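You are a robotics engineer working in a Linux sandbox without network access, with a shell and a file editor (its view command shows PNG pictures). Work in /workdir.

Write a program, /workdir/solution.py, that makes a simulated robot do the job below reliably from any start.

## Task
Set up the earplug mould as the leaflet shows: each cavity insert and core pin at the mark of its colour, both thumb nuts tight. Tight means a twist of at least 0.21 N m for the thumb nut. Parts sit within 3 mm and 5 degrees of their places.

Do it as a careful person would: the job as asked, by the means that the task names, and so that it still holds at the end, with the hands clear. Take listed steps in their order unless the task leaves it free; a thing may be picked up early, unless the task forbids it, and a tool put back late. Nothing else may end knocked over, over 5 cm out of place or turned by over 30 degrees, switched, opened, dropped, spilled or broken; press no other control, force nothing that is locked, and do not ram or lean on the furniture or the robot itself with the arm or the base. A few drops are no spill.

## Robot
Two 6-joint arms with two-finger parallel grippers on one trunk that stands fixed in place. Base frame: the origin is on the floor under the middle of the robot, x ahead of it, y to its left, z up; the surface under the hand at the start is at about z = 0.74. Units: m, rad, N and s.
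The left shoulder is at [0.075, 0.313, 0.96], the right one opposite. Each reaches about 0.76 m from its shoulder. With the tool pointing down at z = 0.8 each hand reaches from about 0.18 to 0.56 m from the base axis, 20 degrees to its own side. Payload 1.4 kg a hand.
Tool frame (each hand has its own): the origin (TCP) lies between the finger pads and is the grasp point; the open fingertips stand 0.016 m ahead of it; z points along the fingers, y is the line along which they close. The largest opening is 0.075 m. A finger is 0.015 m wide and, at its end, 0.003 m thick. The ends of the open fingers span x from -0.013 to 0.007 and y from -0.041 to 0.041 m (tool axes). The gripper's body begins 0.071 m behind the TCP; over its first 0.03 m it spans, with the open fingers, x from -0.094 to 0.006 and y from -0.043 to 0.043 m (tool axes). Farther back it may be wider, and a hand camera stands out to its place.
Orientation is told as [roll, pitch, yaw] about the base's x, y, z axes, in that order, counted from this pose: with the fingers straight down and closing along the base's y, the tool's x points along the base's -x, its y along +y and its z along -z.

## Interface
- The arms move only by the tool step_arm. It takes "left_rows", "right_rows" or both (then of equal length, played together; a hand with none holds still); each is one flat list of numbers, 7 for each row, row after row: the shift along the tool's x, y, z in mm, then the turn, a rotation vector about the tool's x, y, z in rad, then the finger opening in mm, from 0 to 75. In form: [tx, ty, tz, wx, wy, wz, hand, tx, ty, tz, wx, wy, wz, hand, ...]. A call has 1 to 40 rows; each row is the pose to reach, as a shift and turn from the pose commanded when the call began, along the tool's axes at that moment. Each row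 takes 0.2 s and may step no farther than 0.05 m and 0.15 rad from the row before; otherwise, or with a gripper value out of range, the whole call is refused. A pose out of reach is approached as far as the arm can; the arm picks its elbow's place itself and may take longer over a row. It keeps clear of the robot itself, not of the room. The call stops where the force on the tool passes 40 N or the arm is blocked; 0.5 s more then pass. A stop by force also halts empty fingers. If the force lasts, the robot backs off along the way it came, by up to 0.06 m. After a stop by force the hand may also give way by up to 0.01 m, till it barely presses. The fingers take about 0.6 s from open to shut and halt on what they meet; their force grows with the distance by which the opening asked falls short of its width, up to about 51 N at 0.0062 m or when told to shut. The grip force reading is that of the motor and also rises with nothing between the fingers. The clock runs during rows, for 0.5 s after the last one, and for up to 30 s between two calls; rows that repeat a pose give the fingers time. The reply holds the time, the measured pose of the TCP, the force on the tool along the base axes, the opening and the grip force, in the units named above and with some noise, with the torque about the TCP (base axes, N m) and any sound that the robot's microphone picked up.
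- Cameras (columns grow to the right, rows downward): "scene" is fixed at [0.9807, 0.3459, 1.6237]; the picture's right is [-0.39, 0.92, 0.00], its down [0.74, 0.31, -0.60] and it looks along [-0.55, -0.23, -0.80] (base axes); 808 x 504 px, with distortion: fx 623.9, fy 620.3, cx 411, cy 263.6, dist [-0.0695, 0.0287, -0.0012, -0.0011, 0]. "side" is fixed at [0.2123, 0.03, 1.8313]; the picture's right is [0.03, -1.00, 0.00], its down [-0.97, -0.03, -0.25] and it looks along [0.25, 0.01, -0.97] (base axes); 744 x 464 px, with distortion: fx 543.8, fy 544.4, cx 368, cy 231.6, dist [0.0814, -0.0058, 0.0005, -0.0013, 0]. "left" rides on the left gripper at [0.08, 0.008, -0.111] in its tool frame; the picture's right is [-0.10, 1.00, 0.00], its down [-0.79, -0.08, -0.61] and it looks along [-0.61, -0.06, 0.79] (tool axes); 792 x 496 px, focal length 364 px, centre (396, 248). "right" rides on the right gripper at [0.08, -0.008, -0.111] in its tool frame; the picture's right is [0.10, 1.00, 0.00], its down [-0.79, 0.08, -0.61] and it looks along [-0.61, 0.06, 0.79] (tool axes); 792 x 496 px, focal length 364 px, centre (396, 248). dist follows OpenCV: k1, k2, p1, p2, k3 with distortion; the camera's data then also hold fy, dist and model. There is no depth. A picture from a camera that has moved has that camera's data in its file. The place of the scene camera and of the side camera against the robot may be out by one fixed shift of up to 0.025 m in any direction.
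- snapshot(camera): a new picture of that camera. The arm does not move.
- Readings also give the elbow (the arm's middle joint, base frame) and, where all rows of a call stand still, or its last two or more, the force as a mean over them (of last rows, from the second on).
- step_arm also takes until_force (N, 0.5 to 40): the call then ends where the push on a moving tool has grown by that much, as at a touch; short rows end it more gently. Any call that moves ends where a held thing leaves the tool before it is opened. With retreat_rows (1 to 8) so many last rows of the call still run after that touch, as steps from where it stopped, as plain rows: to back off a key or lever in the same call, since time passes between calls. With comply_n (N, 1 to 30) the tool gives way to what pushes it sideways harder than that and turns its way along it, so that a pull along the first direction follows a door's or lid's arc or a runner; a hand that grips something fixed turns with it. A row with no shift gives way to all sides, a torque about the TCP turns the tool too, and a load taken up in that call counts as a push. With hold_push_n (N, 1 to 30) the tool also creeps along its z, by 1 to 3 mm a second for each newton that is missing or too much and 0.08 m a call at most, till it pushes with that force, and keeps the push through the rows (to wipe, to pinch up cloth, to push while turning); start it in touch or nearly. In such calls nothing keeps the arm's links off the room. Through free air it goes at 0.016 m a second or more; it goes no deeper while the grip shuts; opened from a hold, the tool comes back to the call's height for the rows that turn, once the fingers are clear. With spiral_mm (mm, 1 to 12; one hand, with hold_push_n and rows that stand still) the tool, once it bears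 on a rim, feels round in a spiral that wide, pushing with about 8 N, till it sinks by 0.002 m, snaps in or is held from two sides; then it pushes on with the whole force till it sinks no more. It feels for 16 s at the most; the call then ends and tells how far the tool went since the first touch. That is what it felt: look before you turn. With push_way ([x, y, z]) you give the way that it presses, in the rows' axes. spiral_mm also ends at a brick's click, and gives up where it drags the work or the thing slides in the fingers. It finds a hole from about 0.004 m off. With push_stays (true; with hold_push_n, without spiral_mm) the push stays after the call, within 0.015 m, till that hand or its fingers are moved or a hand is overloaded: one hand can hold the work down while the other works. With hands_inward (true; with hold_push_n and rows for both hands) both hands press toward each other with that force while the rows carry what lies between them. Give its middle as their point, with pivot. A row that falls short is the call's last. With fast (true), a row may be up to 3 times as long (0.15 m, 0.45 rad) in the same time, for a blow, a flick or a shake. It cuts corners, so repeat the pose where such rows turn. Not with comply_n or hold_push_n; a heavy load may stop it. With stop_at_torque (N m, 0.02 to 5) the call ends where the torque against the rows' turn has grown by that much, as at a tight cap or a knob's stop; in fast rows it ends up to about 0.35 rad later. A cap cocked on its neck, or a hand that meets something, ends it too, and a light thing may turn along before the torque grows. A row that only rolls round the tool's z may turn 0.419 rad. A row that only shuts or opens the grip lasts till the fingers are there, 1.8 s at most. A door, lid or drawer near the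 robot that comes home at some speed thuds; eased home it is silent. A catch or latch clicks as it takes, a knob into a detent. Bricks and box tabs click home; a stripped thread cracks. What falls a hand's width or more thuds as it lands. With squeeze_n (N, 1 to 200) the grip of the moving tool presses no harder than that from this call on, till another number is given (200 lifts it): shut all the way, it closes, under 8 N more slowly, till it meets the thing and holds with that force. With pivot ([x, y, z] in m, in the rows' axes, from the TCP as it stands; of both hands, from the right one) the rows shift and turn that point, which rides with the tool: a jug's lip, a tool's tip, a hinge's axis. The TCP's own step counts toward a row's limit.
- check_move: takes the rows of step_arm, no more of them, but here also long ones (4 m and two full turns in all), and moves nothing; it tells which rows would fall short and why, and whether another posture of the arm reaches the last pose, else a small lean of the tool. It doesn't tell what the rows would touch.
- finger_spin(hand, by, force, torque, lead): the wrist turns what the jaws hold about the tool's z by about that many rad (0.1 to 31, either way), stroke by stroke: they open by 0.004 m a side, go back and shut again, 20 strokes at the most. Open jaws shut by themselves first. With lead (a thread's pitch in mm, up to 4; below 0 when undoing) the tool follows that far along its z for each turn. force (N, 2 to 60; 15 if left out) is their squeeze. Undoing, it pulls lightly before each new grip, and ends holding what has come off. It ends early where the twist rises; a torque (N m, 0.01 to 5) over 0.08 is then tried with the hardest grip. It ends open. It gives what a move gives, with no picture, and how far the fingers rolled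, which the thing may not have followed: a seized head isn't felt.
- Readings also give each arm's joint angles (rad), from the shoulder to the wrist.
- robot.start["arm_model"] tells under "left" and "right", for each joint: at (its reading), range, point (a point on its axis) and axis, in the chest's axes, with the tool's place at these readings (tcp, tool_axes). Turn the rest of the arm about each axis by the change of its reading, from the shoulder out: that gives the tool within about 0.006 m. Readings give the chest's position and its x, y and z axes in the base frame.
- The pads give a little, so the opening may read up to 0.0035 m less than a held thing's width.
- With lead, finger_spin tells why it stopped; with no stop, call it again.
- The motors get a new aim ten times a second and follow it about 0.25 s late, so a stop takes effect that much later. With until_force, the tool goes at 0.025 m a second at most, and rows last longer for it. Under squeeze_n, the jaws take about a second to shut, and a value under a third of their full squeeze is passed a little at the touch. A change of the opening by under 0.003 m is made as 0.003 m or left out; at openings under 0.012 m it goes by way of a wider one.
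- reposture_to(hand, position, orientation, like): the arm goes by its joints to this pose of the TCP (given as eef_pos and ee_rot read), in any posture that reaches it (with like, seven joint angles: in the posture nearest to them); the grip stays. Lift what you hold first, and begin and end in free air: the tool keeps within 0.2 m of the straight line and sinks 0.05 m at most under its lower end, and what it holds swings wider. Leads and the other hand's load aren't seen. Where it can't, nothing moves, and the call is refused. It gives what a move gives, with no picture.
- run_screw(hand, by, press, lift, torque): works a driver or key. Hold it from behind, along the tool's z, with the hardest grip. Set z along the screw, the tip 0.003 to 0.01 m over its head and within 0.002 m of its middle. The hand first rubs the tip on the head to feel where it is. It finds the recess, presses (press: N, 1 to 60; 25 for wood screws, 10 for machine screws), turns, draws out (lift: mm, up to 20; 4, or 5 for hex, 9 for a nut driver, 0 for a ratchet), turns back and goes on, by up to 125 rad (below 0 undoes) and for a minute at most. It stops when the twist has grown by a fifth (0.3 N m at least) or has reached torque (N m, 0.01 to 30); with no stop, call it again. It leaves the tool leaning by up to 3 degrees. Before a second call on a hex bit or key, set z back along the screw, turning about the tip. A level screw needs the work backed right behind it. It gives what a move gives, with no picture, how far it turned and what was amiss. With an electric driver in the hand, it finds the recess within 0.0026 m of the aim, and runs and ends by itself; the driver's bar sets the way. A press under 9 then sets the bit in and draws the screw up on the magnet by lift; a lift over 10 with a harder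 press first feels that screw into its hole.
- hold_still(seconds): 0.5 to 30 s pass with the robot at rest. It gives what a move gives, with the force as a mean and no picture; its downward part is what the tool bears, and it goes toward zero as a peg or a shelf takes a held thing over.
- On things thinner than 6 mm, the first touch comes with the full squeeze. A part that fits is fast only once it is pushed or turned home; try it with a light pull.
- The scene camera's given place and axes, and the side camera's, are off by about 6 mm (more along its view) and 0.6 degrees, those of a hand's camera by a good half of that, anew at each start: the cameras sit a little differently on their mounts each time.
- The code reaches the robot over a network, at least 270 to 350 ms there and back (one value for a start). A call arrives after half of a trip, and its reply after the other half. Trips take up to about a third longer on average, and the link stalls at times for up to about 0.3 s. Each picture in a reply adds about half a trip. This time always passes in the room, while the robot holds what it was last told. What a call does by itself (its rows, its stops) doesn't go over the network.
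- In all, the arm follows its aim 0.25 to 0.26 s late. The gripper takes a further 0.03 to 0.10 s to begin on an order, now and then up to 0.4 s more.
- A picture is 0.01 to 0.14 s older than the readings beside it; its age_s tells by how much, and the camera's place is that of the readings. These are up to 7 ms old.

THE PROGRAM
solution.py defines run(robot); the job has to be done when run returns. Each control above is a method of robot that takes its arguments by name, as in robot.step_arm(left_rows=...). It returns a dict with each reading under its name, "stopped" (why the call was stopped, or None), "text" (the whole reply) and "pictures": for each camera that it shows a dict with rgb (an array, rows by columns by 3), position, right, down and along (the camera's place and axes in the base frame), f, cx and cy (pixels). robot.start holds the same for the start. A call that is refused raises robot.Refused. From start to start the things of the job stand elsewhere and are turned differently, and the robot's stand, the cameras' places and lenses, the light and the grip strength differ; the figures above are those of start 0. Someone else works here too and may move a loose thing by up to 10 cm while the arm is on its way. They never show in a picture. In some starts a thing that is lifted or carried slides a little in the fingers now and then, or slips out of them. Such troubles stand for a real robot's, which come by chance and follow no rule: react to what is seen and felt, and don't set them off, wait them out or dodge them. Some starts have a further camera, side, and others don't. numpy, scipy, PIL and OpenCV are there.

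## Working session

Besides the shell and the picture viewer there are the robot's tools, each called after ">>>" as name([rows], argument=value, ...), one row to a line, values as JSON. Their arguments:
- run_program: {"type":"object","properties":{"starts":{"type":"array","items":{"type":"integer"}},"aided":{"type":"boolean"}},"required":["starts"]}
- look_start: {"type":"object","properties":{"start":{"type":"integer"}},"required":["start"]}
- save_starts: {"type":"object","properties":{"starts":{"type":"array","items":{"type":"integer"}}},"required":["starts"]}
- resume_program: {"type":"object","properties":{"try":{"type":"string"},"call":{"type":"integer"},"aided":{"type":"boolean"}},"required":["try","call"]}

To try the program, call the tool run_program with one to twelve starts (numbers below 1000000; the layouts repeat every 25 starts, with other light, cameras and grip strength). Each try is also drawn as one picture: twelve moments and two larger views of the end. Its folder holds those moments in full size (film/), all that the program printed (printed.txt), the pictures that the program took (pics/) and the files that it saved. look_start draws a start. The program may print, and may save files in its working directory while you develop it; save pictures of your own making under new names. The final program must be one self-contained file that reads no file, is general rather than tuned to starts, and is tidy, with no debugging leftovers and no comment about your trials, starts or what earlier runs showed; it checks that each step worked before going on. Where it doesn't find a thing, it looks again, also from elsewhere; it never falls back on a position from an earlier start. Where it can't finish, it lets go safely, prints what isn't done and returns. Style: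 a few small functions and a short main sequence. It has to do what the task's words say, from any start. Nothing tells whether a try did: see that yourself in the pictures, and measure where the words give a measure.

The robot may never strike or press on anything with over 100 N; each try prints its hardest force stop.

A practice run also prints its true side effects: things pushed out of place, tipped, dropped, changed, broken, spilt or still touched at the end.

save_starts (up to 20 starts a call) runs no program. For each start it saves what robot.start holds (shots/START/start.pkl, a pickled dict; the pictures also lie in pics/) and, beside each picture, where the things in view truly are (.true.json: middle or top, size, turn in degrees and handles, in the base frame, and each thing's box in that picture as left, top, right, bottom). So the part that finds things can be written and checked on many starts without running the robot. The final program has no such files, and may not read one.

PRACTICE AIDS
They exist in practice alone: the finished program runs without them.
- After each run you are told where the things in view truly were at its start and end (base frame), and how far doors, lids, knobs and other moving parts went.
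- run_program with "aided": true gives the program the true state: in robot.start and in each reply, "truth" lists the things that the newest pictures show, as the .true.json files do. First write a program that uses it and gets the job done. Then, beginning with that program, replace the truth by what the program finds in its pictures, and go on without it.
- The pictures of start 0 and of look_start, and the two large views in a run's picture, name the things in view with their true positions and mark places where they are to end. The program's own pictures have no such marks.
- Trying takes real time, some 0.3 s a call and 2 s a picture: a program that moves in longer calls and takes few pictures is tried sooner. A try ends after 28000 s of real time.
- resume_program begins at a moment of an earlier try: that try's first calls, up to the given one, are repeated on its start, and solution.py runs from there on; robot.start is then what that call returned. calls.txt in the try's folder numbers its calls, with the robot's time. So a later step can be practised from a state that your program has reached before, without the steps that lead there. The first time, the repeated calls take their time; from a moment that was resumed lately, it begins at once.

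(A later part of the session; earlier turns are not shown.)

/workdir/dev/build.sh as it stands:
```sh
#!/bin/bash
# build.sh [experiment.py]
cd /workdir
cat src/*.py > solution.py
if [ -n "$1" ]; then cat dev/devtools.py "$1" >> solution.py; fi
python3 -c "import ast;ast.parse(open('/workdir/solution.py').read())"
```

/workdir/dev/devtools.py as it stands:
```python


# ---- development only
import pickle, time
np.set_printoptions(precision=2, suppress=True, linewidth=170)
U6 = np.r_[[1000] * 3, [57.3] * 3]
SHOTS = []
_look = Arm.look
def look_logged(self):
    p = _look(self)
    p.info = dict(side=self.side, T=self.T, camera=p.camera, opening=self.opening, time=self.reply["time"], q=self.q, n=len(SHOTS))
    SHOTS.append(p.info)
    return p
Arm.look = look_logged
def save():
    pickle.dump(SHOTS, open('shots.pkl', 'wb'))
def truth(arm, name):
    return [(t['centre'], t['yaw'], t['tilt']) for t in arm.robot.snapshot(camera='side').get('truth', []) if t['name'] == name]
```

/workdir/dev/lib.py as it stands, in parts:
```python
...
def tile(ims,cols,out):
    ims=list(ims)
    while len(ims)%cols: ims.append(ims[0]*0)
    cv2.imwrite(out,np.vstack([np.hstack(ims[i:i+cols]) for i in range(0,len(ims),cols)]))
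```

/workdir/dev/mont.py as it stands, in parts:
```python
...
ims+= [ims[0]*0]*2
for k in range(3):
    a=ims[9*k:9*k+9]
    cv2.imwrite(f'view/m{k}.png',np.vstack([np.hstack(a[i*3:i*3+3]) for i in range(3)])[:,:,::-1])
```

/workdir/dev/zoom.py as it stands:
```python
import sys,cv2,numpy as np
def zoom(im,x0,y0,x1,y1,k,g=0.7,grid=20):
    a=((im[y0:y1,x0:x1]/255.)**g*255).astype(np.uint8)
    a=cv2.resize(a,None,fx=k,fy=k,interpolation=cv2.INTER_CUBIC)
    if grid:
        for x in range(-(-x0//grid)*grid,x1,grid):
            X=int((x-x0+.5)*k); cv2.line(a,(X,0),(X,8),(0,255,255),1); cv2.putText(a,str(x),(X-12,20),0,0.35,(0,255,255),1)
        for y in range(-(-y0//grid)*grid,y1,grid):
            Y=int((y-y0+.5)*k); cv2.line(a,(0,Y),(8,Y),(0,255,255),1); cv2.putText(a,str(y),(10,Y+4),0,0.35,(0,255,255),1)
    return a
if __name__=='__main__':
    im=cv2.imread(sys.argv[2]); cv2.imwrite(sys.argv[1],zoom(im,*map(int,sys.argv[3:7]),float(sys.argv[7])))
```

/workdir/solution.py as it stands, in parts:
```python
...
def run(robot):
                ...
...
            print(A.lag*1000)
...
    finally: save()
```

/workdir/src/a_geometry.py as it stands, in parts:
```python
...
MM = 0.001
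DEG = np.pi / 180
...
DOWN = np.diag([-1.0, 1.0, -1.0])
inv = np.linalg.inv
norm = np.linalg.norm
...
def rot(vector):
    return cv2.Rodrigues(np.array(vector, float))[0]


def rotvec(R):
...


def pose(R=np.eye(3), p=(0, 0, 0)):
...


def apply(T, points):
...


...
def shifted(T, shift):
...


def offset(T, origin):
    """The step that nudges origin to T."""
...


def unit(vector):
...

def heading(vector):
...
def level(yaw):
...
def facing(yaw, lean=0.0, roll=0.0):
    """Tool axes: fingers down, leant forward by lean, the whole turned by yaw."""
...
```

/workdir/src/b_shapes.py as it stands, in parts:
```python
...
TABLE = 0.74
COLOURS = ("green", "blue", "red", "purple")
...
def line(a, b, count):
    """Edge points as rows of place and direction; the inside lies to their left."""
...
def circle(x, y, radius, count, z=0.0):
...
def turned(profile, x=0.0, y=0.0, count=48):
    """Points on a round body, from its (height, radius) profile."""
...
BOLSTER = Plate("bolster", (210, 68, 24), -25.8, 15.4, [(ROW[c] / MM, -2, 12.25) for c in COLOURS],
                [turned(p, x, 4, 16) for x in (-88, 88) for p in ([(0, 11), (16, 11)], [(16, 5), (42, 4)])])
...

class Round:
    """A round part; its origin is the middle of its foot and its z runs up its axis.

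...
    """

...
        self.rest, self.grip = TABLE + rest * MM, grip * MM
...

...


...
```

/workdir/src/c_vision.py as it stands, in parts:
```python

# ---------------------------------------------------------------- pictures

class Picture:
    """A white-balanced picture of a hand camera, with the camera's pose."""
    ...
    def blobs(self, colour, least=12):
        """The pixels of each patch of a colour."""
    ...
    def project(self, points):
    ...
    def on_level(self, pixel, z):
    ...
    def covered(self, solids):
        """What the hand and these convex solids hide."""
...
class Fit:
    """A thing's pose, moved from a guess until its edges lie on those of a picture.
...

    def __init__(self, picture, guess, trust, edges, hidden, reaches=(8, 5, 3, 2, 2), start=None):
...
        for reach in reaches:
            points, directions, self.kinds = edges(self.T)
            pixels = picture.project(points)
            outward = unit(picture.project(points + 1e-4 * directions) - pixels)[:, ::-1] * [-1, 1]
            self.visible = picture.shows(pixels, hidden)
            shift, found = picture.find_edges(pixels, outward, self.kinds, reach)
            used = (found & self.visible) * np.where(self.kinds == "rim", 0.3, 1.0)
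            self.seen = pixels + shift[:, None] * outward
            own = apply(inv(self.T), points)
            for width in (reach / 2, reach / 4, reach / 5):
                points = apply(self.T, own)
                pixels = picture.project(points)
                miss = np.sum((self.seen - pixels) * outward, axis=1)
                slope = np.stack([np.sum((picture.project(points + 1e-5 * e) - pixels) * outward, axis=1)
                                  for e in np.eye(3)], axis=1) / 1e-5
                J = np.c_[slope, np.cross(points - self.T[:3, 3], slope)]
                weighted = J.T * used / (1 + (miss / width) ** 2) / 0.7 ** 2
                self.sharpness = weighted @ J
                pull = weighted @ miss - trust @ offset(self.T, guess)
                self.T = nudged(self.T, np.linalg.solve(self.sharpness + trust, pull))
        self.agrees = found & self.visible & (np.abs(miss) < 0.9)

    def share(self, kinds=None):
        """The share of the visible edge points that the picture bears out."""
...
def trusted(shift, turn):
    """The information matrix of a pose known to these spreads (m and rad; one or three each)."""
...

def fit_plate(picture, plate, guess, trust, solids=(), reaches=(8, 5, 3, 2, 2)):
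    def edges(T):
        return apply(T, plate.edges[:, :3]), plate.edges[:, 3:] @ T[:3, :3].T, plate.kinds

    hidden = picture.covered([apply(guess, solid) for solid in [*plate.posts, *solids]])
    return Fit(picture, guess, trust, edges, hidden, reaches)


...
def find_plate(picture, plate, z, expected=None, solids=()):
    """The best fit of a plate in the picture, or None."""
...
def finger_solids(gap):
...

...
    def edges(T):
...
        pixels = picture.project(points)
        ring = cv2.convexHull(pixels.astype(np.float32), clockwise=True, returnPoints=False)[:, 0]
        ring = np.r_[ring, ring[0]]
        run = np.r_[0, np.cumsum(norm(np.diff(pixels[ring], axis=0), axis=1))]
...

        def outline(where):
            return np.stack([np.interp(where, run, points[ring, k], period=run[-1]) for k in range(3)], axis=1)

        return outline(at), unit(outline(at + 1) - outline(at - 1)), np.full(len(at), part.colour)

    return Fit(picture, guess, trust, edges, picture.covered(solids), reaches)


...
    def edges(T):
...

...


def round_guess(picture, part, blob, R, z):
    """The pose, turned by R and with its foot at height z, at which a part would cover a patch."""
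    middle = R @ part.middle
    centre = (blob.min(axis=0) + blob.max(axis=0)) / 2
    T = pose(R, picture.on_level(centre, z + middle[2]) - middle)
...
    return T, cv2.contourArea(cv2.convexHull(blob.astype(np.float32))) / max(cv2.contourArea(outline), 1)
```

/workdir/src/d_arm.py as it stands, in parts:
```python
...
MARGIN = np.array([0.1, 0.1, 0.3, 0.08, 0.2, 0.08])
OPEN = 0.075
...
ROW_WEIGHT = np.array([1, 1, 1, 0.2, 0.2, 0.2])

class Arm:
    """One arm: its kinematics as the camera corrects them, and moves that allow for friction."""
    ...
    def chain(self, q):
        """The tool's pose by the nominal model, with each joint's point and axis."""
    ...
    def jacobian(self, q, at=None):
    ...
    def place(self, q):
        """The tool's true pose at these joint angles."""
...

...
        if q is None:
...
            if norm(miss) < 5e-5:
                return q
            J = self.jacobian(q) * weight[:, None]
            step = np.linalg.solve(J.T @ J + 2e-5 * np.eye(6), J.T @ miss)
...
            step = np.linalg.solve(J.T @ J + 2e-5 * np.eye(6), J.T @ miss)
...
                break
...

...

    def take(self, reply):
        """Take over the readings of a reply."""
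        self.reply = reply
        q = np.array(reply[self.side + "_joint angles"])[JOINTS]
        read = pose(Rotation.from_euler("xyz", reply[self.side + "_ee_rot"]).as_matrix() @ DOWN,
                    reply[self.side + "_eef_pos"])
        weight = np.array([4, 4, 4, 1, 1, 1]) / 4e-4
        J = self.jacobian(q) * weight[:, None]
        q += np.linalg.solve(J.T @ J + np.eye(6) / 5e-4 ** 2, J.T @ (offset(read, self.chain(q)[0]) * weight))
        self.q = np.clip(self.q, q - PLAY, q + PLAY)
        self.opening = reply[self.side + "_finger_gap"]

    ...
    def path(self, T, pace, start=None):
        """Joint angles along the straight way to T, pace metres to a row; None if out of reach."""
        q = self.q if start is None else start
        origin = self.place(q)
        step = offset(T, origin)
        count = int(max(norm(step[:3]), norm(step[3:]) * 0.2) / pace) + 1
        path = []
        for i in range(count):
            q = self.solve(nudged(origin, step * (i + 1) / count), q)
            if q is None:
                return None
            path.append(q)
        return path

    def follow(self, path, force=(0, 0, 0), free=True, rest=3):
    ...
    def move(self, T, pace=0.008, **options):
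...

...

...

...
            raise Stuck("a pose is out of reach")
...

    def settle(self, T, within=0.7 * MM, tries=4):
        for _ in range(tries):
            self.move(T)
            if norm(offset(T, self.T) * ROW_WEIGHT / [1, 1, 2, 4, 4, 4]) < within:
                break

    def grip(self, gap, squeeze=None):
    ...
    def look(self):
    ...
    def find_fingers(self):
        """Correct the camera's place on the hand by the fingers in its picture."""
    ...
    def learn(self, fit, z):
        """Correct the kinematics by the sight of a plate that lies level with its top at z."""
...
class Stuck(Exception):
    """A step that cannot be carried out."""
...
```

```bash
cd /workdir && python3 - <<'E'
import re
s=open('src/b_shapes.py').read()
i=s.index('class Round:')
s=s[:i]+'''class Round:
    """A round part; its origin is the middle of its foot and its z runs up its axis.

    profile lists (height, radius) from the foot up and tinted the part of it that is coloured;
    rest is the height of the foot on its tray and grip that at which the fingertips take it.
    """

    def __init__(self, name, colour, profile, tinted, bore, rest, grip):
        self.name, self.colour, self.profile = name, colour, np.array(profile, float)
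        self.body, self.patch = turned(profile, count=16), turned(profile[tinted:])
        self.middle = self.patch.mean(axis=0)
        self.height, self.width = profile[-1][0] * MM, 2 * self.profile[:, 1].max() * MM
        self.rest, self.grip = TABLE + rest * MM, grip * MM
        rings = [("edge", circle(0, 0, r, int(12 + 2 * r), z)) for z, r in profile]
        rings += [("hole", circle(0, 0, bore, 16, profile[-1][0]))] * (bore > 0)
        self.rings = np.vstack([points for _, points in rings])
        self.kinds = [kind for kind, points in rings for _ in points]

    def edges(self, eye):
        """The rings and flanks that can be seen from eye, with their kinds."""
        edges, kinds = [self.rings], list(self.kinds)
        for (z0, r0), (z1, r1) in zip(self.profile, self.profile[1:]):
            if z1 - z0 > 3:
                reach = (r0 + (r1 - r0) / (z1 - z0) * (eye[2] / MM - z0)) * MM / norm(eye[:2])
                for side in (-1, 1) * int(abs(reach) < 1):
                    out = level(heading(eye) + side * np.arccos(reach))
                    edges.append(line(out * r0 + Z * z0, out * r1 + Z * z1, int((z1 - z0) / 2)))
                    kinds += ["edge"] * len(edges[-1])
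        edges = np.vstack(edges)
        rays = edges[:, None, :3] / MM + unit(eye - edges[:, None, :3]) * np.geomspace(0.6, 45, 25)[:, None]
        radius = np.interp(rays[..., 2], *self.profile.T, left=0, right=0)
        free = np.all(norm(rays[..., :2], axis=2) > radius - 0.05, axis=1)
        return edges[free], np.array(kinds)[free]


INSERTS = {c: Round(c + " insert", c, [(0, 12), (28, 12)], 0, bore, 4, 15)
           for c, bore in zip(COLOURS, (5, 5.7, 6.4, 7))}
PINS = {c: Round(c + " pin", c, [(0, 4), (22, 4), (22, 8), (36, 8)], 2, 0, 6, 25) for c in COLOURS}
NUT = Round("thumb nut", "brass", [(0, 9), (6, 9), (6, 14), (16, 14)], 0, 4, 4, 6)
NOZZLE = Round("nozzle", "orange", [(0, 4), (10, 4), (10, 6), (20, 10), (29, 10)], 2, 0, 6, 19)
'''
open('src/b_shapes.py','w').write(s)

s=open('src/c_vision.py').read()
i=s.index('def fit_round(')
s=s[:i]+'''def fit_patch(picture, part, guess, trust, solids=(), reaches=(8, 5, 3)):
    """A rough fit of a round part by the outline of its colour."""
    def edges(T):
        points = apply(T, part.patch)
        pixels = picture.project(points)
        ring = cv2.convexHull(pixels.astype(np.float32), clockwise=True, returnPoints=False)[:, 0]
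        ring = np.r_[ring, ring[0]]
        run = np.r_[0, np.cumsum(norm(np.diff(pixels[ring], axis=0), axis=1))]
        at = (np.arange(40) + 0.5) / 40 * run[-1]

        def outline(where):
            return np.stack([np.interp(where, run, points[ring, k], period=run[-1]) for k in range(3)], axis=1)

        return outline(at), unit(outline(at + 1) - outline(at - 1)), np.full(len(at), part.colour)

    return Fit(picture, guess, trust, edges, picture.covered(solids), reaches)


def fit_round(picture, part, guess, trust, solids=(), above=-1.0):
    """A close fit of a round part by all its edges, or by those above a height on it."""
    def edges(T):
        rows, kinds = part.edges(apply(inv(T), picture.camera[:3, 3]))
        rows, kinds = rows[rows[:, 2] > above], kinds[rows[:, 2] > above]
        return apply(T, rows[:, :3]), rows[:, 3:] @ T[:3, :3].T, kinds

    start = fit_patch(picture, part, guess, trust, solids).T
    return Fit(picture, guess, trust, edges, picture.covered(solids), (3, 2, 2), start)


def round_guess(picture, part, blob, R, z):
    """The pose, turned by R and with its foot at height z, at which a part would cover a patch."""
    middle = R @ part.middle
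    centre = (blob.min(axis=0) + blob.max(axis=0)) / 2
    T = pose(R, picture.on_level(centre, z + middle[2]) - middle)
    outline = cv2.convexHull(picture.project(apply(T, part.patch)).astype(np.float32))
    return T, cv2.contourArea(cv2.convexHull(blob.astype(np.float32))) / max(cv2.contourArea(outline), 1)
'''
s=s.replace('''reaches=(8, 5, 3, 2, 2)):
        self.T = guess
''','''reaches=(8, 5, 3, 2, 2), start=None):
        self.T = guess if start is None else start
''')
open('src/c_vision.py','w').write(s)

s=open('src/d_arm.py').read()
i=s.index('    def solve(');j=s.index('    def take(')
s=s[:i]+'''    def solve(self, T, q=None, loose=False):
        """Joint angles that put the tool at T, or None; loose gives up the turn for the place."""
        low, high = self.low + MARGIN, self.high - MARGIN
        if q is None:
            q = self.zero * [0, 1, 1, 1, 1, 0]
            q[0] = self.axes[0, 2] * heading(T[:3, 3] - self.points[0])
        weight = ROW_WEIGHT ** (2 if loose else 1)
        for _ in range(25):
            miss = offset(T, self.place(q)) * weight
            if norm(miss) < 5e-5:
                return q
            J = self.jacobian(q) * weight[:, None]
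            step = np.linalg.solve(J.T @ J + 2e-5 * np.eye(6), J.T @ miss)
            J[:, (q <= low) & (step < 0) | (q >= high) & (step > 0)] = 0
            step = np.linalg.solve(J.T @ J + 2e-5 * np.eye(6), J.T @ miss)
            q = np.clip(q + step / max(1, np.abs(step).max() / 0.5), low, high)
            if np.abs(step).max() < 1e-5:
                break
        return q if loose else None

    def reaches(self, T, rise=0.0):
        """Whether the tool can be at T, and higher by rise."""
        q = self.solve(T)
        return q is not None and self.solve(shifted(T, Z * rise), q) is not None

'''+s[j:]
i=s.index('    def settle(')
s=s[:i]+'''    def travel(self, T, floor=CLEAR):
        """Go up to a clear height, across by the joints, and down to T."""
        def raised(q, z):
            at = self.place(q)
            return q if at[2, 3] >= z else self.solve(shifted(at, Z * (z - at[2, 3])), q, loose=True)

        def climb(q):
            return [raised(q, z) for z in np.arange(floor, self.place(q)[2, 3], -0.015)[::-1]] or [q]

        goal = self.solve(T)
        if goal is None:
            raise Stuck("a pose is out of reach")
        up, down = climb(self.q), climb(goal)[::-1]
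        count = int(np.max(np.abs(down[0] - up[-1]) / JOINT_PACE)) + 1
        across = [raised(q, floor) for q in np.linspace(up[-1], down[0], count + 1)[1:]]
        self.follow(up + across + down + [goal])

'''+s[i:]
s=s.replace('OPEN = 0.075\n','OPEN = 0.075\nCLEAR = 0.865\nJOINT_PACE = np.array([0.07, 0.08, 0.08, 0.12, 0.12, 0.13])\n')
s=s.replace('''        q = self.q if start is None else start
''','''        q = self.q if start is None else start
''')
open('src/d_arm.py','w').write(s)
E
cat > exp/e2.py <<'E'
def find_round(arm, pic, part, near=None):
    best=None
    for blob in pic.blobs(part.colour,40):
        T,size=round_guess(pic,part,blob,np.eye(3),part.rest)
        if not(.5<size<1.7) or T[0,3]>.65 or (near is not None and norm(T[:2,3]-near[:2])>.03): continue
        f=fit_round(pic,part,T,trusted(np.array([.01,.01,.0003]),.3*DEG),above=part.patch[0,2]-1e-4)
        if best is None or f.share()>best.share(): best=f
    return best
def run(robot):
    try:
        for side,parts in (('left',[(PINS['blue'],(.53,.271),20),(PINS['purple'],(.538,.351),20),(INSERTS['purple'],(.462,.342),0)]),('right',[(NUT,(.468,-.083),0),(NOZZLE,(.466,-.143),10)])):
            A=Arm(robot,side);s=A.sign
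            for p,yaw,lean in [((.36,.25*s,.97),0,5),((.38,.14*s,.93),-25*s,10),((.43,.08+.04*s,.88),-45*s,15),((.44,.08+.02*s,.89),0,20)]:
                A.travel(pose(facing(yaw*DEG,lean*DEG),p))
                if p[2]>.96: print('fingers',A.find_fingers(),A.mount[:3,3]*1000)
                f=find_plate(A.look(),BOLSTER,TABLE+.024)
                if f: T0=f.T;T=A.learn(f,TABLE+.024);print(T0[:3,3]*1000,T[:3,3]*1000,rotvec(rot(-heading(T[:3,0])*Z)@T[:3,:3])/DEG,heading(T[:3,0])/DEG)
            print(A.errors[:19]*1000)
            for part,xy,lean in parts:
                yaw=heading(np.r_[xy,0]-A.points[0]);at=np.r_[xy,part.rest]
                while not A.reaches(pose(facing(yaw,lean*DEG),at+Z*(part.grip+.016)),.06): lean+=5
                R=facing(yaw,lean*DEG)
                A.gap=part.width+.018
                for h in (.06,.02,0):
                    goal=pose(R,at+Z*(part.grip+h)-R[:,2]*.016)
                    A.travel(goal) if h>.05 else A.move(goal,.005)
                    e0=offset(A.T,goal)*U6
                    f=find_round(A,A.look(),part,at)
                    if f: at=f.T[:3,3];print(part.name,lean,h,e0,at*1000,round(f.share(),2))
                A.settle(pose(R,at+Z*part.grip-R[:,2]*.016));T=A.T
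                A.grip(0);print('gap',A.opening,offset(A.T,T)*U6);A.look()
                A.move(shifted(T,Z*.045),.004);A.look()
                A.travel(pose(R,(.33,.25*s,.83)));A.look()
                A.travel(pose(facing(0,45*DEG),(.33,.25*s,.85)));A.look()
                A.travel(shifted(T,Z*.04));A.settle(shifted(T,Z*.027));A.move(T,.003,free=False);print('back',offset(A.T,T)*U6)
                A.grip(part.width+.014);A.move(shifted(T,Z*.05),.005)
            print(A.lag*1000)
            A.gap=OPEN;A.travel(pose(facing(0),(.28,.36*s,.95)))
            e=A.chain(A.q)[0]
            C=shifted(A.command,[0.01,0,-0.01])
            r=robot.reposture_to(hand=side,position=list(C[:3,3]),orientation=list(Rotation.from_matrix(C[:3,:3]@DOWN).as_euler('xyz')),like=A.reply[side+'_joint angles'])
            print(r['text'][:300]);A.take(r);A.command=C
            for p in ((.33,.3*s,.9),(.28,.36*s,.95)):
                G=pose(facing(0),p);A.travel(G);print('after reposture',offset(A.T,G)*U6)
    finally: save()
E
dev/build.sh exp/e2.py
```

```text
(no output)
```

>>> run_program(starts=[0])

```text
start 0: the program crashed; ended at 47 s after 25 calls; force stops 0; side effects: mould core blue is still touched; picture: runs/009_start0/film.png
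truly, at the start (base frame, m): mould bolster middle [0.492, 0.081, 0.773], turned -145.0 degrees; cavity insert middle [0.457, 0.294, 0.758], turned -96.0 degrees; core pin middle [0.575, 0.267, 0.764], turned -96.0 degrees; cavity insert middle [0.466, 0.39, 0.758], turned -96.0 degrees; core pin middle [0.53, 0.271, 0.764], turned -96.0 degrees; cavity insert middle [0.452, 0.246, 0.758], turned -96.0 degrees; core pin middle [0.583, 0.346, 0.764], turned -96.0 degrees; cavity insert middle [0.462, 0.342, 0.758], turned -96.0 degrees; core pin middle [0.538, 0.351, 0.764], turned -96.0 degrees; mould lid plate middle [0.566, -0.146, 0.761], turned -92.0 degrees; filling nozzle middle [0.466, -0.143, 0.76], turned -92.0 degrees; thumb nut middle [0.468, -0.083, 0.752], turned -92.0 degrees; thumb nut middle [0.463, -0.23, 0.752], turned -58.0 degrees; insert tray middle [0.514, 0.313, 0.754], turned -96.0 degrees; plate tray middle [0.516, -0.144, 0.748], turned -92.0 degrees
truly, at the end (base frame, m): mould bolster middle [0.492, 0.081, 0.773], turned -145.0 degrees; cavity insert middle [0.457, 0.294, 0.758], turned -96.0 degrees; core pin middle [0.575, 0.267, 0.764], turned -96.0 degrees; cavity insert middle [0.466, 0.39, 0.758], turned -96.0 degrees; core pin middle [0.339, 0.252, 0.805], turned -96.0 degrees; cavity insert middle [0.452, 0.246, 0.758], turned -96.0 degrees; core pin middle [0.583, 0.346, 0.764], turned -96.0 degrees; cavity insert middle [0.462, 0.342, 0.758], turned -96.0 degrees; core pin middle [0.538, 0.351, 0.764], turned -96.0 degrees; mould lid plate middle [0.566, -0.146, 0.761], turned -92.0 degrees; filling nozzle middle [0.466, -0.143, 0.76], turned -92.0 degrees; thumb nut middle [0.468, -0.083, 0.752], turned -92.0 degrees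; thumb nut middle [0.463, -0.23, 0.752], turned -58.0 degrees; insert tray middle [0.514, 0.313, 0.754], turned -96.0 degrees; leaflet middle [0.767, 0.204, 0.873], turned -87.0 degrees; plate tray middle [0.516, -0.144, 0.748], turned -92.0 degrees
fingers True [  79.18    8.54 -110.26]
[495.24  90.05 758.34] [501.18  87.39 763.98] [-0.03  0.    0.  ] -142.44487160712683
[496.27  82.1  764.35] [487.33  76.74 764.34] [-0.5  -0.47 -0.  ] -145.35396822308982
[486.96  76.97 764.31] [488.41  75.85 764.09] [-0.12 -0.37 -0.  ] -145.96316096146842
[488.69  76.26 763.09] [488.99  76.7  763.58] [-0.12 -0.1  -0.  ] -145.499623465465
[  2.76 -18.85  13.99 -18.64 -14.9  -50.11   0.    22.18  14.74 108.38 105.23   0.     1.69  -0.65  -0.29   1.36  -0.39   0.95  -0.71]
blue pin 20 0.06 [-1.48  3.55  0.63 -0.2   0.15  0.27] [524.09 266.93 745.9 ] 0.63
blue pin 20 0.02 [-1.44  0.28  0.99 -0.11 -0.02  0.09] [524.46 268.39 745.78] 0.57
blue pin 20 0 [-0.56 -1.18  1.26 -0.07 -0.02 -0.01] [525.18 268.18 745.98] 0.66
gap 0.0144 [ 0.    0.02 -0.    0.01 -0.   -0.03]
Traceback (most recent call last):
  File "solution.py", line 696, in run
    A.travel(pose(facing(0,45*DEG),(.33,.25*s,.85)));A.look()
    ~~~~~~~~^^^^^^^^^^^^^^^^^^^^^^^^^^^^^^^^^^^^^^^^
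  File "solution.py", line 574, in travel
    raise Stuck("a pose is out of reach")
<run_path>.Stuck: a pose is out of reach
```

```bash
cd /workdir && sed -i 's/A.travel(pose(facing(0,45\*DEG),(.33,.25\*s,.85)));A.look()/A.travel(pose(facing(0,40*DEG),(.47,.25*s,.9)));A.look()/' exp/e2.py && dev/build.sh exp/e2.py
```

```text
(no output)
```

>>> run_program(starts=[0])

```text
start 0: the program crashed; ended at 214 s after 104 calls; force stops 0; side effects: mould nut is still touched; picture: runs/010_start0/film.png
truly, at the start (base frame, m): mould bolster middle [0.492, 0.081, 0.773], turned -145.0 degrees; cavity insert middle [0.457, 0.294, 0.758], turned -96.0 degrees; core pin middle [0.575, 0.267, 0.764], turned -96.0 degrees; cavity insert middle [0.466, 0.39, 0.758], turned -96.0 degrees; core pin middle [0.53, 0.271, 0.764], turned -96.0 degrees; cavity insert middle [0.452, 0.246, 0.758], turned -96.0 degrees; core pin middle [0.583, 0.346, 0.764], turned -96.0 degrees; cavity insert middle [0.462, 0.342, 0.758], turned -96.0 degrees; core pin middle [0.538, 0.351, 0.764], turned -96.0 degrees; mould lid plate middle [0.566, -0.146, 0.761], turned -92.0 degrees; filling nozzle middle [0.466, -0.143, 0.76], turned -92.0 degrees; thumb nut middle [0.468, -0.083, 0.752], turned -92.0 degrees; thumb nut middle [0.463, -0.23, 0.752], turned -58.0 degrees; insert tray middle [0.514, 0.313, 0.754], turned -96.0 degrees; plate tray middle [0.516, -0.144, 0.748], turned -92.0 degrees
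truly, at the end (base frame, m): mould bolster middle [0.492, 0.081, 0.773], turned -145.0 degrees; cavity insert middle [0.457, 0.294, 0.758], turned -96.0 degrees; core pin middle [0.575, 0.266, 0.764], turned -96.0 degrees; cavity insert middle [0.466, 0.39, 0.758], turned -96.0 degrees; core pin middle [0.531, 0.271, 0.764], turned -96.0 degrees; cavity insert middle [0.452, 0.246, 0.758], turned -96.0 degrees; core pin middle [0.583, 0.346, 0.764], turned -96.0 degrees; cavity insert middle [0.463, 0.342, 0.758], turned -96.0 degrees; core pin middle [0.538, 0.351, 0.764], turned -96.0 degrees; mould lid plate middle [0.566, -0.146, 0.761], turned -92.0 degrees; filling nozzle middle [0.466, -0.143, 0.76], turned -92.0 degrees; thumb nut middle [0.468, -0.083, 0.752], turned -92.0 degrees; thumb nut middle [0.463, -0.23, 0.752], turned -58.0 degrees; plate tray middle [0.516, -0.144, 0.748], turned -92.0 degrees; insert tray middle [0.514, 0.313, 0.754], turned -96.0 degrees; leaflet middle [0.767, 0.204, 0.873], turned -87.0 degrees
2
gap 0.0145 [-0.11  0.01 -0.08  0.    0.02 -0.  ]
back [ 0.33  0.25  0.64 -0.01 -0.29 -0.03]
purple pin 20 0.06 [0.13 2.65 0.53 0.03 0.03 0.16] [533.58 346.05 745.89] 0.56
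purple pin 20 0.02 [ 1.1   0.98  1.94  0.09 -0.14  0.15] [532.82 347.3  745.84] 0.61
purple pin 20 0 [ 0.09 -0.31  1.49  0.14 -0.13 -0.19] [533.56 347.43 745.92] 0.65
gap 0.0144 [ 1.19  0.12  0.19  0.03 -0.28  0.  ]
back [ 0.23  0.36  0.37 -0.07 -0.2   0.11]
purple insert 0 0.06 [-0.76  0.12 -0.91  0.01  0.35 -0.12] [460.69 339.22 743.76] 0.53
purple insert 0 0.02 [ 0.67  0.53  1.63  0.05 -0.06 -0.04] [460.   339.05 743.68] 0.56
purple insert 0 0 [ 1.22  0.69  2.41  0.09 -0.43 -0.04] [459.4  339.22 743.59] 0.6
gap 0.0224 [ 0.06  0.01  0.03  0.   -0.01  0.  ]
back [ 1.25 -0.04  0.82  0.14 -0.39  0.03]
[[ -9.74 -35.   -15.92 -14.58 -13.78 -11.15]
 [  9.55  21.67  15.58   9.5   13.42  10.27]]
time: 170.9
left_eef_pos: [0.2828, 0.3617, 0.9514]
left_ee_rot: [0.021, 0.007, 0.059]
left_ft_force: [0.0, 0.0, 1.2]
left_wrist_torque: [0.01, 0.05, 0.05]
left_finger_gap: 0.075
left_grasp_force: 0.1
left_joint angles: [-0.223, 0.019, 0.0, 1.922, 1.204, 1.592, -0.164]
left_elbow: [0.085, 0.3059, 1.2
after reposture [-1.37  1.29 -3.95 -0.07  0.31 -0.18]
after reposture [ 0.34 -0.29  4.27  0.35 -1.04 -0.18]
fingers True [  74.73   -5.81 -101.95]
[480.54  75.11 747.06] [513.85  78.02 764.31] [-0.03 -0.11 -0.  ] -145.84319561998205
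[510.31  80.18 766.53] [509.86  81.87 764.1 ] [-0.61 -0.13 -0.  ] -144.6109541057677
[510.46  82.06 762.85] [510.92  80.49 763.59] [-0.23 -0.07 -0.  ] -144.67857953477707
[  0.2   -6.72 -16.58 -52.29   7.19 -14.82   0.    38.35 -13.07 111.7   92.35   0.     0.66  -0.05  -0.22  -2.27  -4.3   -0.11  -0.16]
thumb nut 0 0.06 [-0.56 -5.22 -3.27 -0.18  0.67 -0.4 ] [485.37 -81.52 743.84] 0.69
thumb nut 0 0.02 [-4.79 -2.12  2.76 -0.62  0.59  0.03] [487.62 -81.33 743.72] 0.76
thumb nut 0 0 [ 1.58  1.16  0.13 -0.01 -0.32  0.12] [488.28 -81.27 743.88] 0.65
gap 0.0269 [-0.48 -0.25  0.09 -0.01  0.02  0.  ]
Traceback (most recent call last):
  File "solution.py", line 694, in run
    A.move(shifted(T,Z*.045),.004);A.look()
    ~~~~~~^^^^^^^^^^^^^^^^^^^^^^^^
  File "solution.py", line 560, in move
    raise Stuck("a pose is out of reach")
<run_path>.Stuck: a pose is out of reach
```

```bash
cd /workdir && cat > dev/z2.py <<'E'
exec(open('/workdir/dev/lib.py').read())
sys.path.insert(0,'/workdir/dev')
from zoom import zoom
def load(run):
    S=pickle.load(open(run+'/shots.pkl','rb'))
    fs=sorted(f for f in glob.glob(run+'/pics/*.png') if not f.split('/')[-1].startswith('000'))
    fs=[f for f in fs if f.endswith(('left.png','right.png'))]
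    fs.sort(key=lambda f:int(f.split('/')[-1].split('_')[0]))
    for s,f in zip(S,fs): s['file']=f
    return S
def pic(s):
    d=json.load(open(s['file'][:-4]+'.json'));d['rgb']=cv2.imread(s['file'])[...,::-1]
    p=Picture(d,s['camera']);p.hidden=p.covered([apply(s['T'],x) for x in finger_solids(s['opening'])]);return p
if __name__=='__main__':
    S=load('runs/010_start0')
    for s in S: print(s['n'],s['file'][-14:],s['opening'],s['T'][:3,3])
    ims=[zoom(cv2.imread(S[n]['file']),345,130,445,270,4,0.6,10) for n in (8,9,10,11,15,16,17,18)]
    tile(ims,4,'view/a.png')
E
python3 dev/z2.py
```

```text
0 s/002_left.png 0.075 [0.361 0.248 0.968]
1 s/003_left.png 0.075 [0.361 0.248 0.968]
2 s/006_left.png 0.075 [0.38  0.14  0.929]
3 s/009_left.png 0.075 [0.43  0.119 0.882]
4 s/011_left.png 0.075 [0.441 0.1   0.891]
5 s/014_left.png 0.034 [0.523 0.275 0.846]
6 s/016_left.png 0.034 [0.519 0.267 0.808]
7 s/019_left.png 0.034 [0.518 0.268 0.787]
8 s/025_left.png 0.0145 [0.519 0.268 0.786]
9 s/028_left.png 0.0145 [0.519 0.268 0.829]
10 s/031_left.png 0.0144 [0.326 0.25  0.827]
11 s/033_left.png 0.0144 [0.468 0.248 0.897]
12 s/047_left.png 0.0344 [0.533 0.353 0.847]
13 s/050_left.png 0.0344 [0.529 0.346 0.808]
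14 s/052_left.png 0.0344 [0.527 0.346 0.787]
15 s/060_left.png 0.0144 [0.529 0.346 0.786]
16 s/062_left.png 0.0144 [0.528 0.346 0.829]
17 s/065_left.png 0.0144 [0.329 0.249 0.827]
18 s/067_left.png 0.0144 [0.468 0.249 0.897]
19 s/078_left.png 0.0424 [0.461 0.342 0.834]
20 s/080_left.png 0.0424 [0.461 0.34  0.796]
21 s/083_left.png 0.0424 [0.461 0.34  0.777]
22 s/087_left.png 0.0224 [0.46  0.34  0.775]
23 s/090_left.png 0.0224 [0.459 0.34  0.82 ]
24 s/092_left.png 0.0224 [0.331 0.249 0.828]
25 s/095_left.png 0.0224 [0.471 0.25  0.904]
26 /109_right.png 0.075 [ 0.36  -0.246  0.97 ]
27 /110_right.png 0.075 [ 0.36  -0.246  0.97 ]
28 /112_right.png 0.075 [ 0.38  -0.138  0.93 ]
29 /114_right.png 0.075 [0.427 0.041 0.882]
30 /117_right.png 0.075 [0.441 0.059 0.893]
31 /119_right.png 0.046 [ 0.467 -0.088  0.823]
32 /121_right.png 0.046 [ 0.481 -0.084  0.789]
33 /124_right.png 0.046 [ 0.489 -0.08   0.766]
34 /130_right.png 0.0269 [ 0.487 -0.081  0.766]
```

View /workdir/view/a.png

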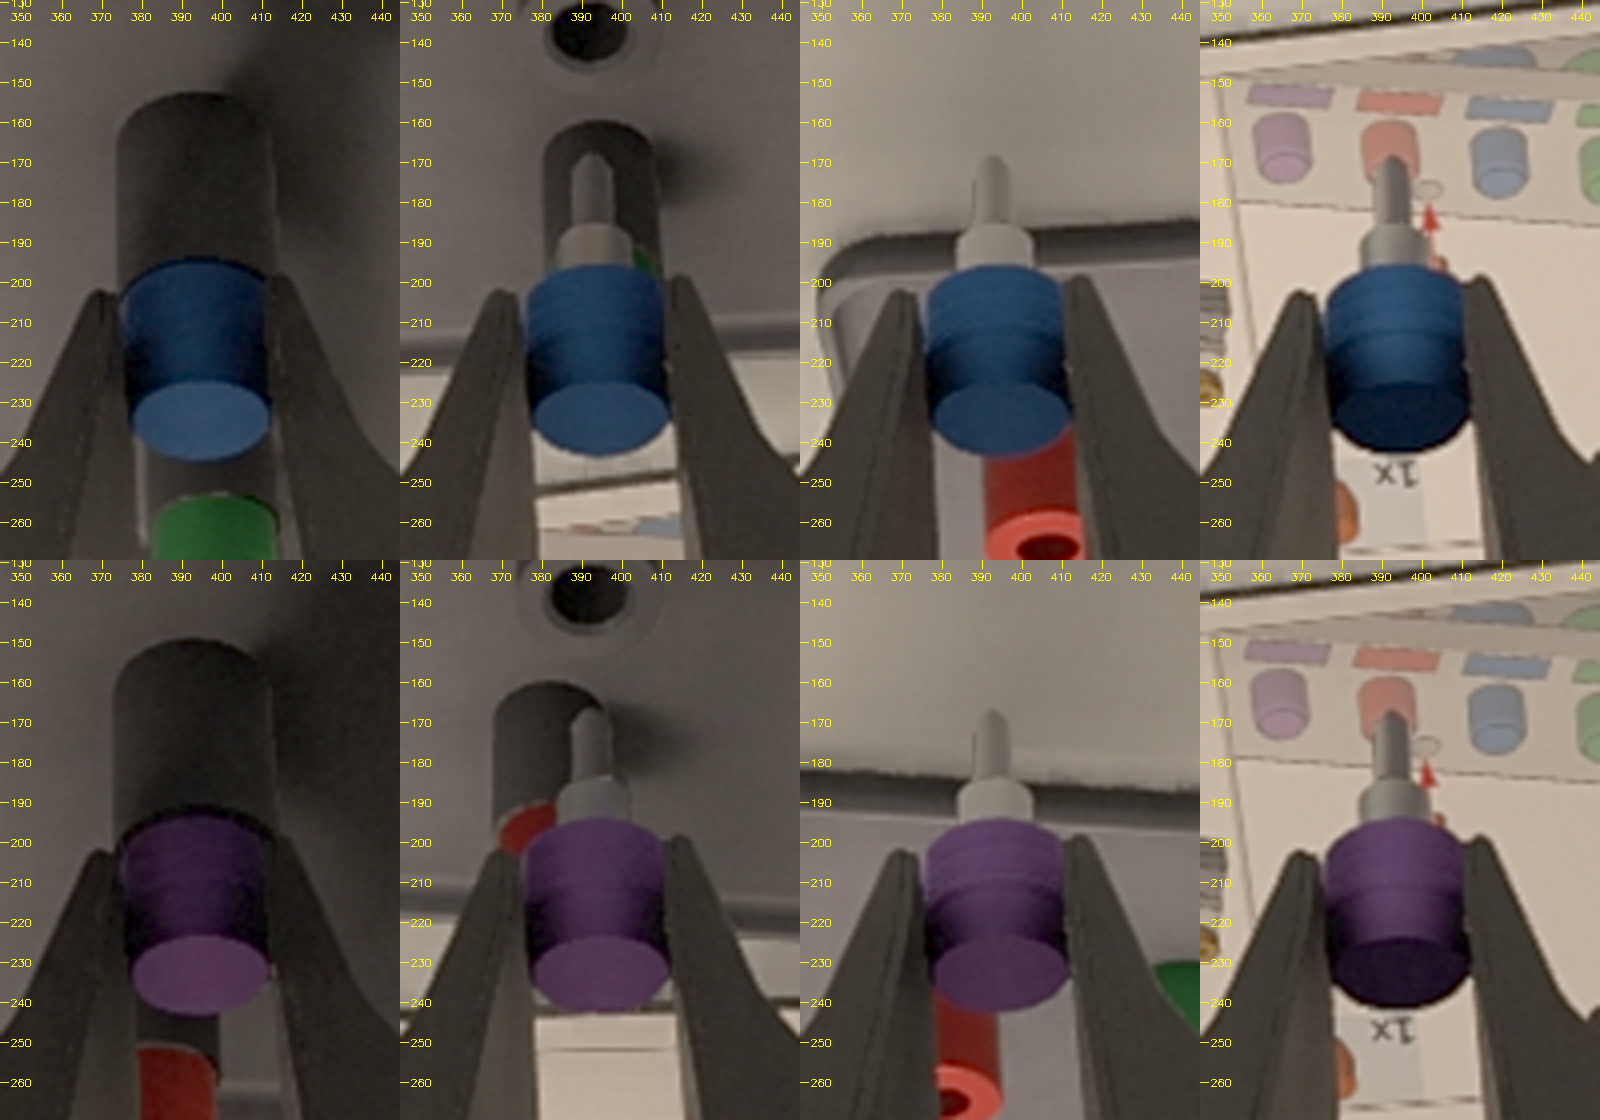

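```bash
cd /workdir && cat > dev/edge.py <<'E'
exec(open('/workdir/dev/lib.py').read())
ims=[]
for i in range(25):
    s=pickle.load(open(f'shots/{i}/start.pkl','rb'))
    cam='side' if 'side' in s['pictures'] else 'scene'
    d=s['pictures'][cam]
    xs=np.arange(.8,.1,-.003);ys=np.arange(.45,-.45,-.003)
    P=np.stack([*np.meshgrid(xs,ys,indexing='ij'),np.full((len(xs),len(ys)),.74)],-1)
    q=(P-d['position'])@np.array([d['right'],d['down'],d['along']]).T
    K=np.array([[d['f'],0,d['cx']],[0,d.get('fy',d['f']),d['cy']],[0,0,1]])
    uv=cv2.projectPoints(q.reshape(-1,3),np.zeros(3),np.zeros(3),K,np.array(d.get('dist',np.zeros(5)),float))[0].reshape(len(xs),len(ys),2).astype(np.float32)
    a=cv2.remap(d['rgb'],uv,None,cv2.INTER_LINEAR)[...,::-1]
    a=((a/255.)**.7*255).astype(np.uint8).copy()
    for x in (.2,.25): 
        r=int((.8-x)/.003);cv2.line(a,(100,r),(130,r),(0,0,255),1);cv2.line(a,(170,r),(200,r),(0,0,255),1)
    cv2.putText(a,f'{i} {cam}',(3,12),0,.4,(0,255,255),1);ims.append(a)
tile(ims,5,'view/a.png')
E
python3 dev/edge.py
```

```text
(no output)
```

View /workdir/view/a.png

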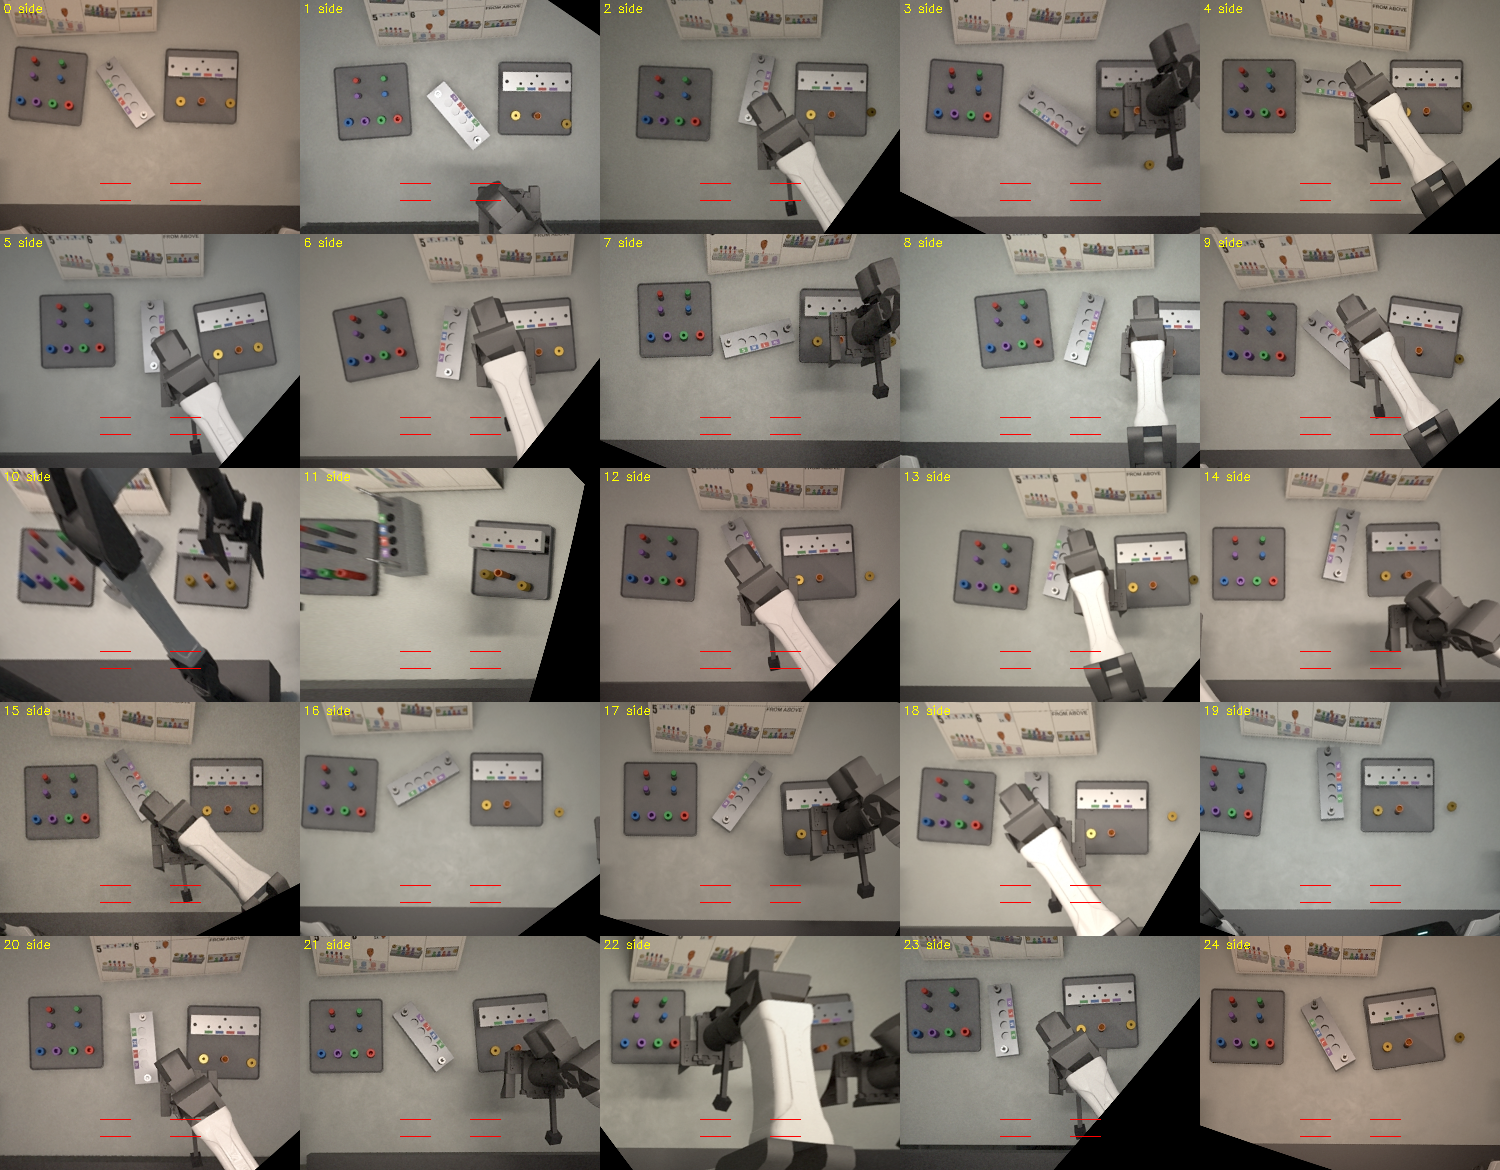

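```bash
cd /workdir && python3 - <<'E'
import pickle,numpy as np
np.set_printoptions(precision=2,suppress=True,linewidth=170)
for i in range(25):
    s=pickle.load(open(f'shots/{i}/start.pkl','rb'))
    print(i,np.array(s['left_eef_pos']),np.array(s['left_ee_rot']),np.array(s['right_eef_pos']),np.array(s['right_ee_rot']),s['left_finger_gap'],s['right_finger_gap'],s['chest position'])
E
python3 - <<'E'
s=open('/workdir/exp/e2.py').read()
s=s.replace("""(('left',[(PINS['blue'],(.53,.271),20),(PINS['purple'],(.538,.351),20),(INSERTS['purple'],(.462,.342),0)]),('right',[(NUT,(.468,-.083),0),(NOZZLE,(.466,-.143),10)]))""","""(('right',[(NUT,(.485,-.083),10),(NOZZLE,(.483,-.143),10)]),)""")
s=s[:s.index("            e=A.chain(A.q)[0]")]+'''
            for k in range(3):
                for p in ((.33,.3*s,.9),(.28,.36*s,.95),(.33,.3*s,.9),(.28,.36*s,.95)):
                    G=pose(facing(0),p);A.travel(G);print(k,offset(A.T,G)*U6,(A.solve(G,A.q)-A.q)*1000)
                C=A.command
                r=robot.reposture_to(hand=side,position=list(C[:3,3]),orientation=list(Rotation.from_matrix(C[:3,:3]@DOWN).as_euler('xyz')),like=A.reply[side+'_joint angles'])
                q=A.q;A.take(r);print('reposture',(A.q-q)*1000)
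    finally: save()
'''
open('/workdir/exp/e2.py','w').write(s)
E
dev/build.sh exp/e2.py
```

```text
0 [0.23 0.5  0.96] [0.   0.01 0.01] [ 0.28 -0.43  0.96] [-0.01  0.02 -0.01] 0.075 0.075 [0.0, 0.0002, 0.9599]
1 [0.26 0.46 1.01] [0.01 0.   0.01] [ 0.25 -0.09  1.02] [0.01 0.01 0.01] 0.0749 0.0749 [0.0002, -0.0001, 0.9599]
2 [0.27 0.46 1.01] [ 0.01 -0.01  0.01] [ 0.31 -0.12  0.96] [-0.   -0.01  0.02] 0.0749 0.0749 [0.0001, 0.0, 0.96]
3 [0.27 0.46 1.02] [0.01 0.01 0.01] [ 0.35 -0.19  0.96] [-0.01 -0.01  0.01] 0.0749 0.0749 [-0.0, 0.0001, 0.96]
4 [0.25 0.48 1.02] [0.   0.01 0.01] [ 0.32 -0.09  0.97] [0.01 0.   0.02] 0.0751 0.0751 [0.0002, 0.0001, 0.9598]
5 [0.27 0.46 1.01] [0.01 0.01 0.01] [ 0.3  -0.14  0.96] [0.01 0.01 0.01] 0.075 0.075 [-0.0001, 0.0002, 0.96]
6 [0.26 0.46 0.96] [0.   0.03 0.02] [ 0.35 -0.18  0.96] [0.01 0.   0.01] 0.0752 0.0752 [-0.0001, 0.0, 0.96]
7 [0.27 0.45 0.96] [0.   0.01 0.01] [ 0.34 -0.19  0.96] [0.01 0.   0.01] 0.0751 0.0751 [0.0, -0.0, 0.9601]
8 [0.29 0.41 0.96] [0.01 0.03 0.01] [ 0.32 -0.28  0.96] [ 0.01 -0.    0.  ] 0.0751 0.0751 [0.0001, 0.0, 0.9599]
9 [0.26 0.47 0.96] [0.01 0.01 0.01] [ 0.31 -0.12  1.  ] [0.01 0.   0.01] 0.075 0.075 [-0.0, 0.0002, 0.9599]
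10 [0.25 0.48 0.96] [-0.    0.02  0.01] [ 0.27 -0.45  1.  ] [ 0.    0.01 -0.01] 0.075 0.075 [-0.0001, -0.0002, 0.9599]
11 [0.24 0.49 0.96] [-0.    0.02  0.01] [ 0.31 -0.12  0.96] [ 0.   -0.    0.02] 0.0751 0.0751 [0.0, 0.0001, 0.9598]
12 [0.26 0.46 1.  ] [0.   0.01 0.02] [ 0.32 -0.11  0.96] [0.01 0.   0.01] 0.0749 0.0749 [-0.0001, 0.0, 0.9601]
13 [0.28 0.43 1.01] [0.   0.   0.01] [ 0.34 -0.2   0.96] [ 0.01 -0.    0.01] 0.075 0.075 [0.0, 0.0, 0.9601]
14 [0.24 0.48 0.96] [0.01 0.01 0.01] [ 0.27 -0.06  0.96] [-0.01 -0.01  0.01] 0.075 0.075 [-0.0001, -0.0002, 0.96]
15 [0.25 0.48 1.01] [0.   0.   0.02] [ 0.26 -0.06  0.97] [0.01 0.   0.01] 0.0752 0.0752 [0.0002, -0.0001, 0.9598]
16 [0.24 0.5  0.96] [-0.    0.01  0.01] [ 0.28 -0.43  0.96] [-0.01  0.02 -0.01] 0.0749 0.0749 [-0.0, 0.0, 0.9598]
17 [0.25 0.48 0.96] [-0.01  0.01  0.02] [ 0.31 -0.11  0.99] [0.01 0.   0.02] 0.075 0.075 [-0.0, -0.0, 0.96]
18 [0.26 0.47 0.96] [0.01 0.01 0.01] [ 0.32 -0.09  0.96] [ 0.   -0.01  0.02] 0.0749 0.0749 [0.0001, -0.0001, 0.96]
19 [0.24 0.49 0.96] [-0.    0.01  0.02] [ 0.28 -0.44  0.96] [-0.    0.02 -0.01] 0.0751 0.0751 [0.0001, -0.0001, 0.9599]
20 [0.26 0.46 0.99] [0.01 0.01 0.01] [ 0.31 -0.11  0.96] [ 0.   -0.01  0.01] 0.0751 0.0751 [0.0001, -0.0002, 0.96]
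21 [0.23 0.5  1.  ] [0.01 0.   0.02] [ 0.32 -0.09  0.96] [0.01 0.01 0.01] 0.0751 0.0751 [-0.0, 0.0, 0.9601]
22 [0.34 0.27 0.96] [ 0.01 -0.   -0.01] [ 0.27 -0.04  0.97] [0.01 0.01 0.02] 0.0749 0.0749 [0.0, -0.0001, 0.9599]
23 [0.23 0.5  0.96] [-0.    0.01  0.01] [ 0.32 -0.09  0.96] [ 0.01 -0.    0.02] 0.0749 0.0749 [0.0002, -0.0001, 0.96]
24 [0.24 0.49 0.96] [0.   0.02 0.01] [ 0.28 -0.43  1.01] [ 0.    0.01 -0.02] 0.075 0.075 [0.0, -0.0, 0.96]
```

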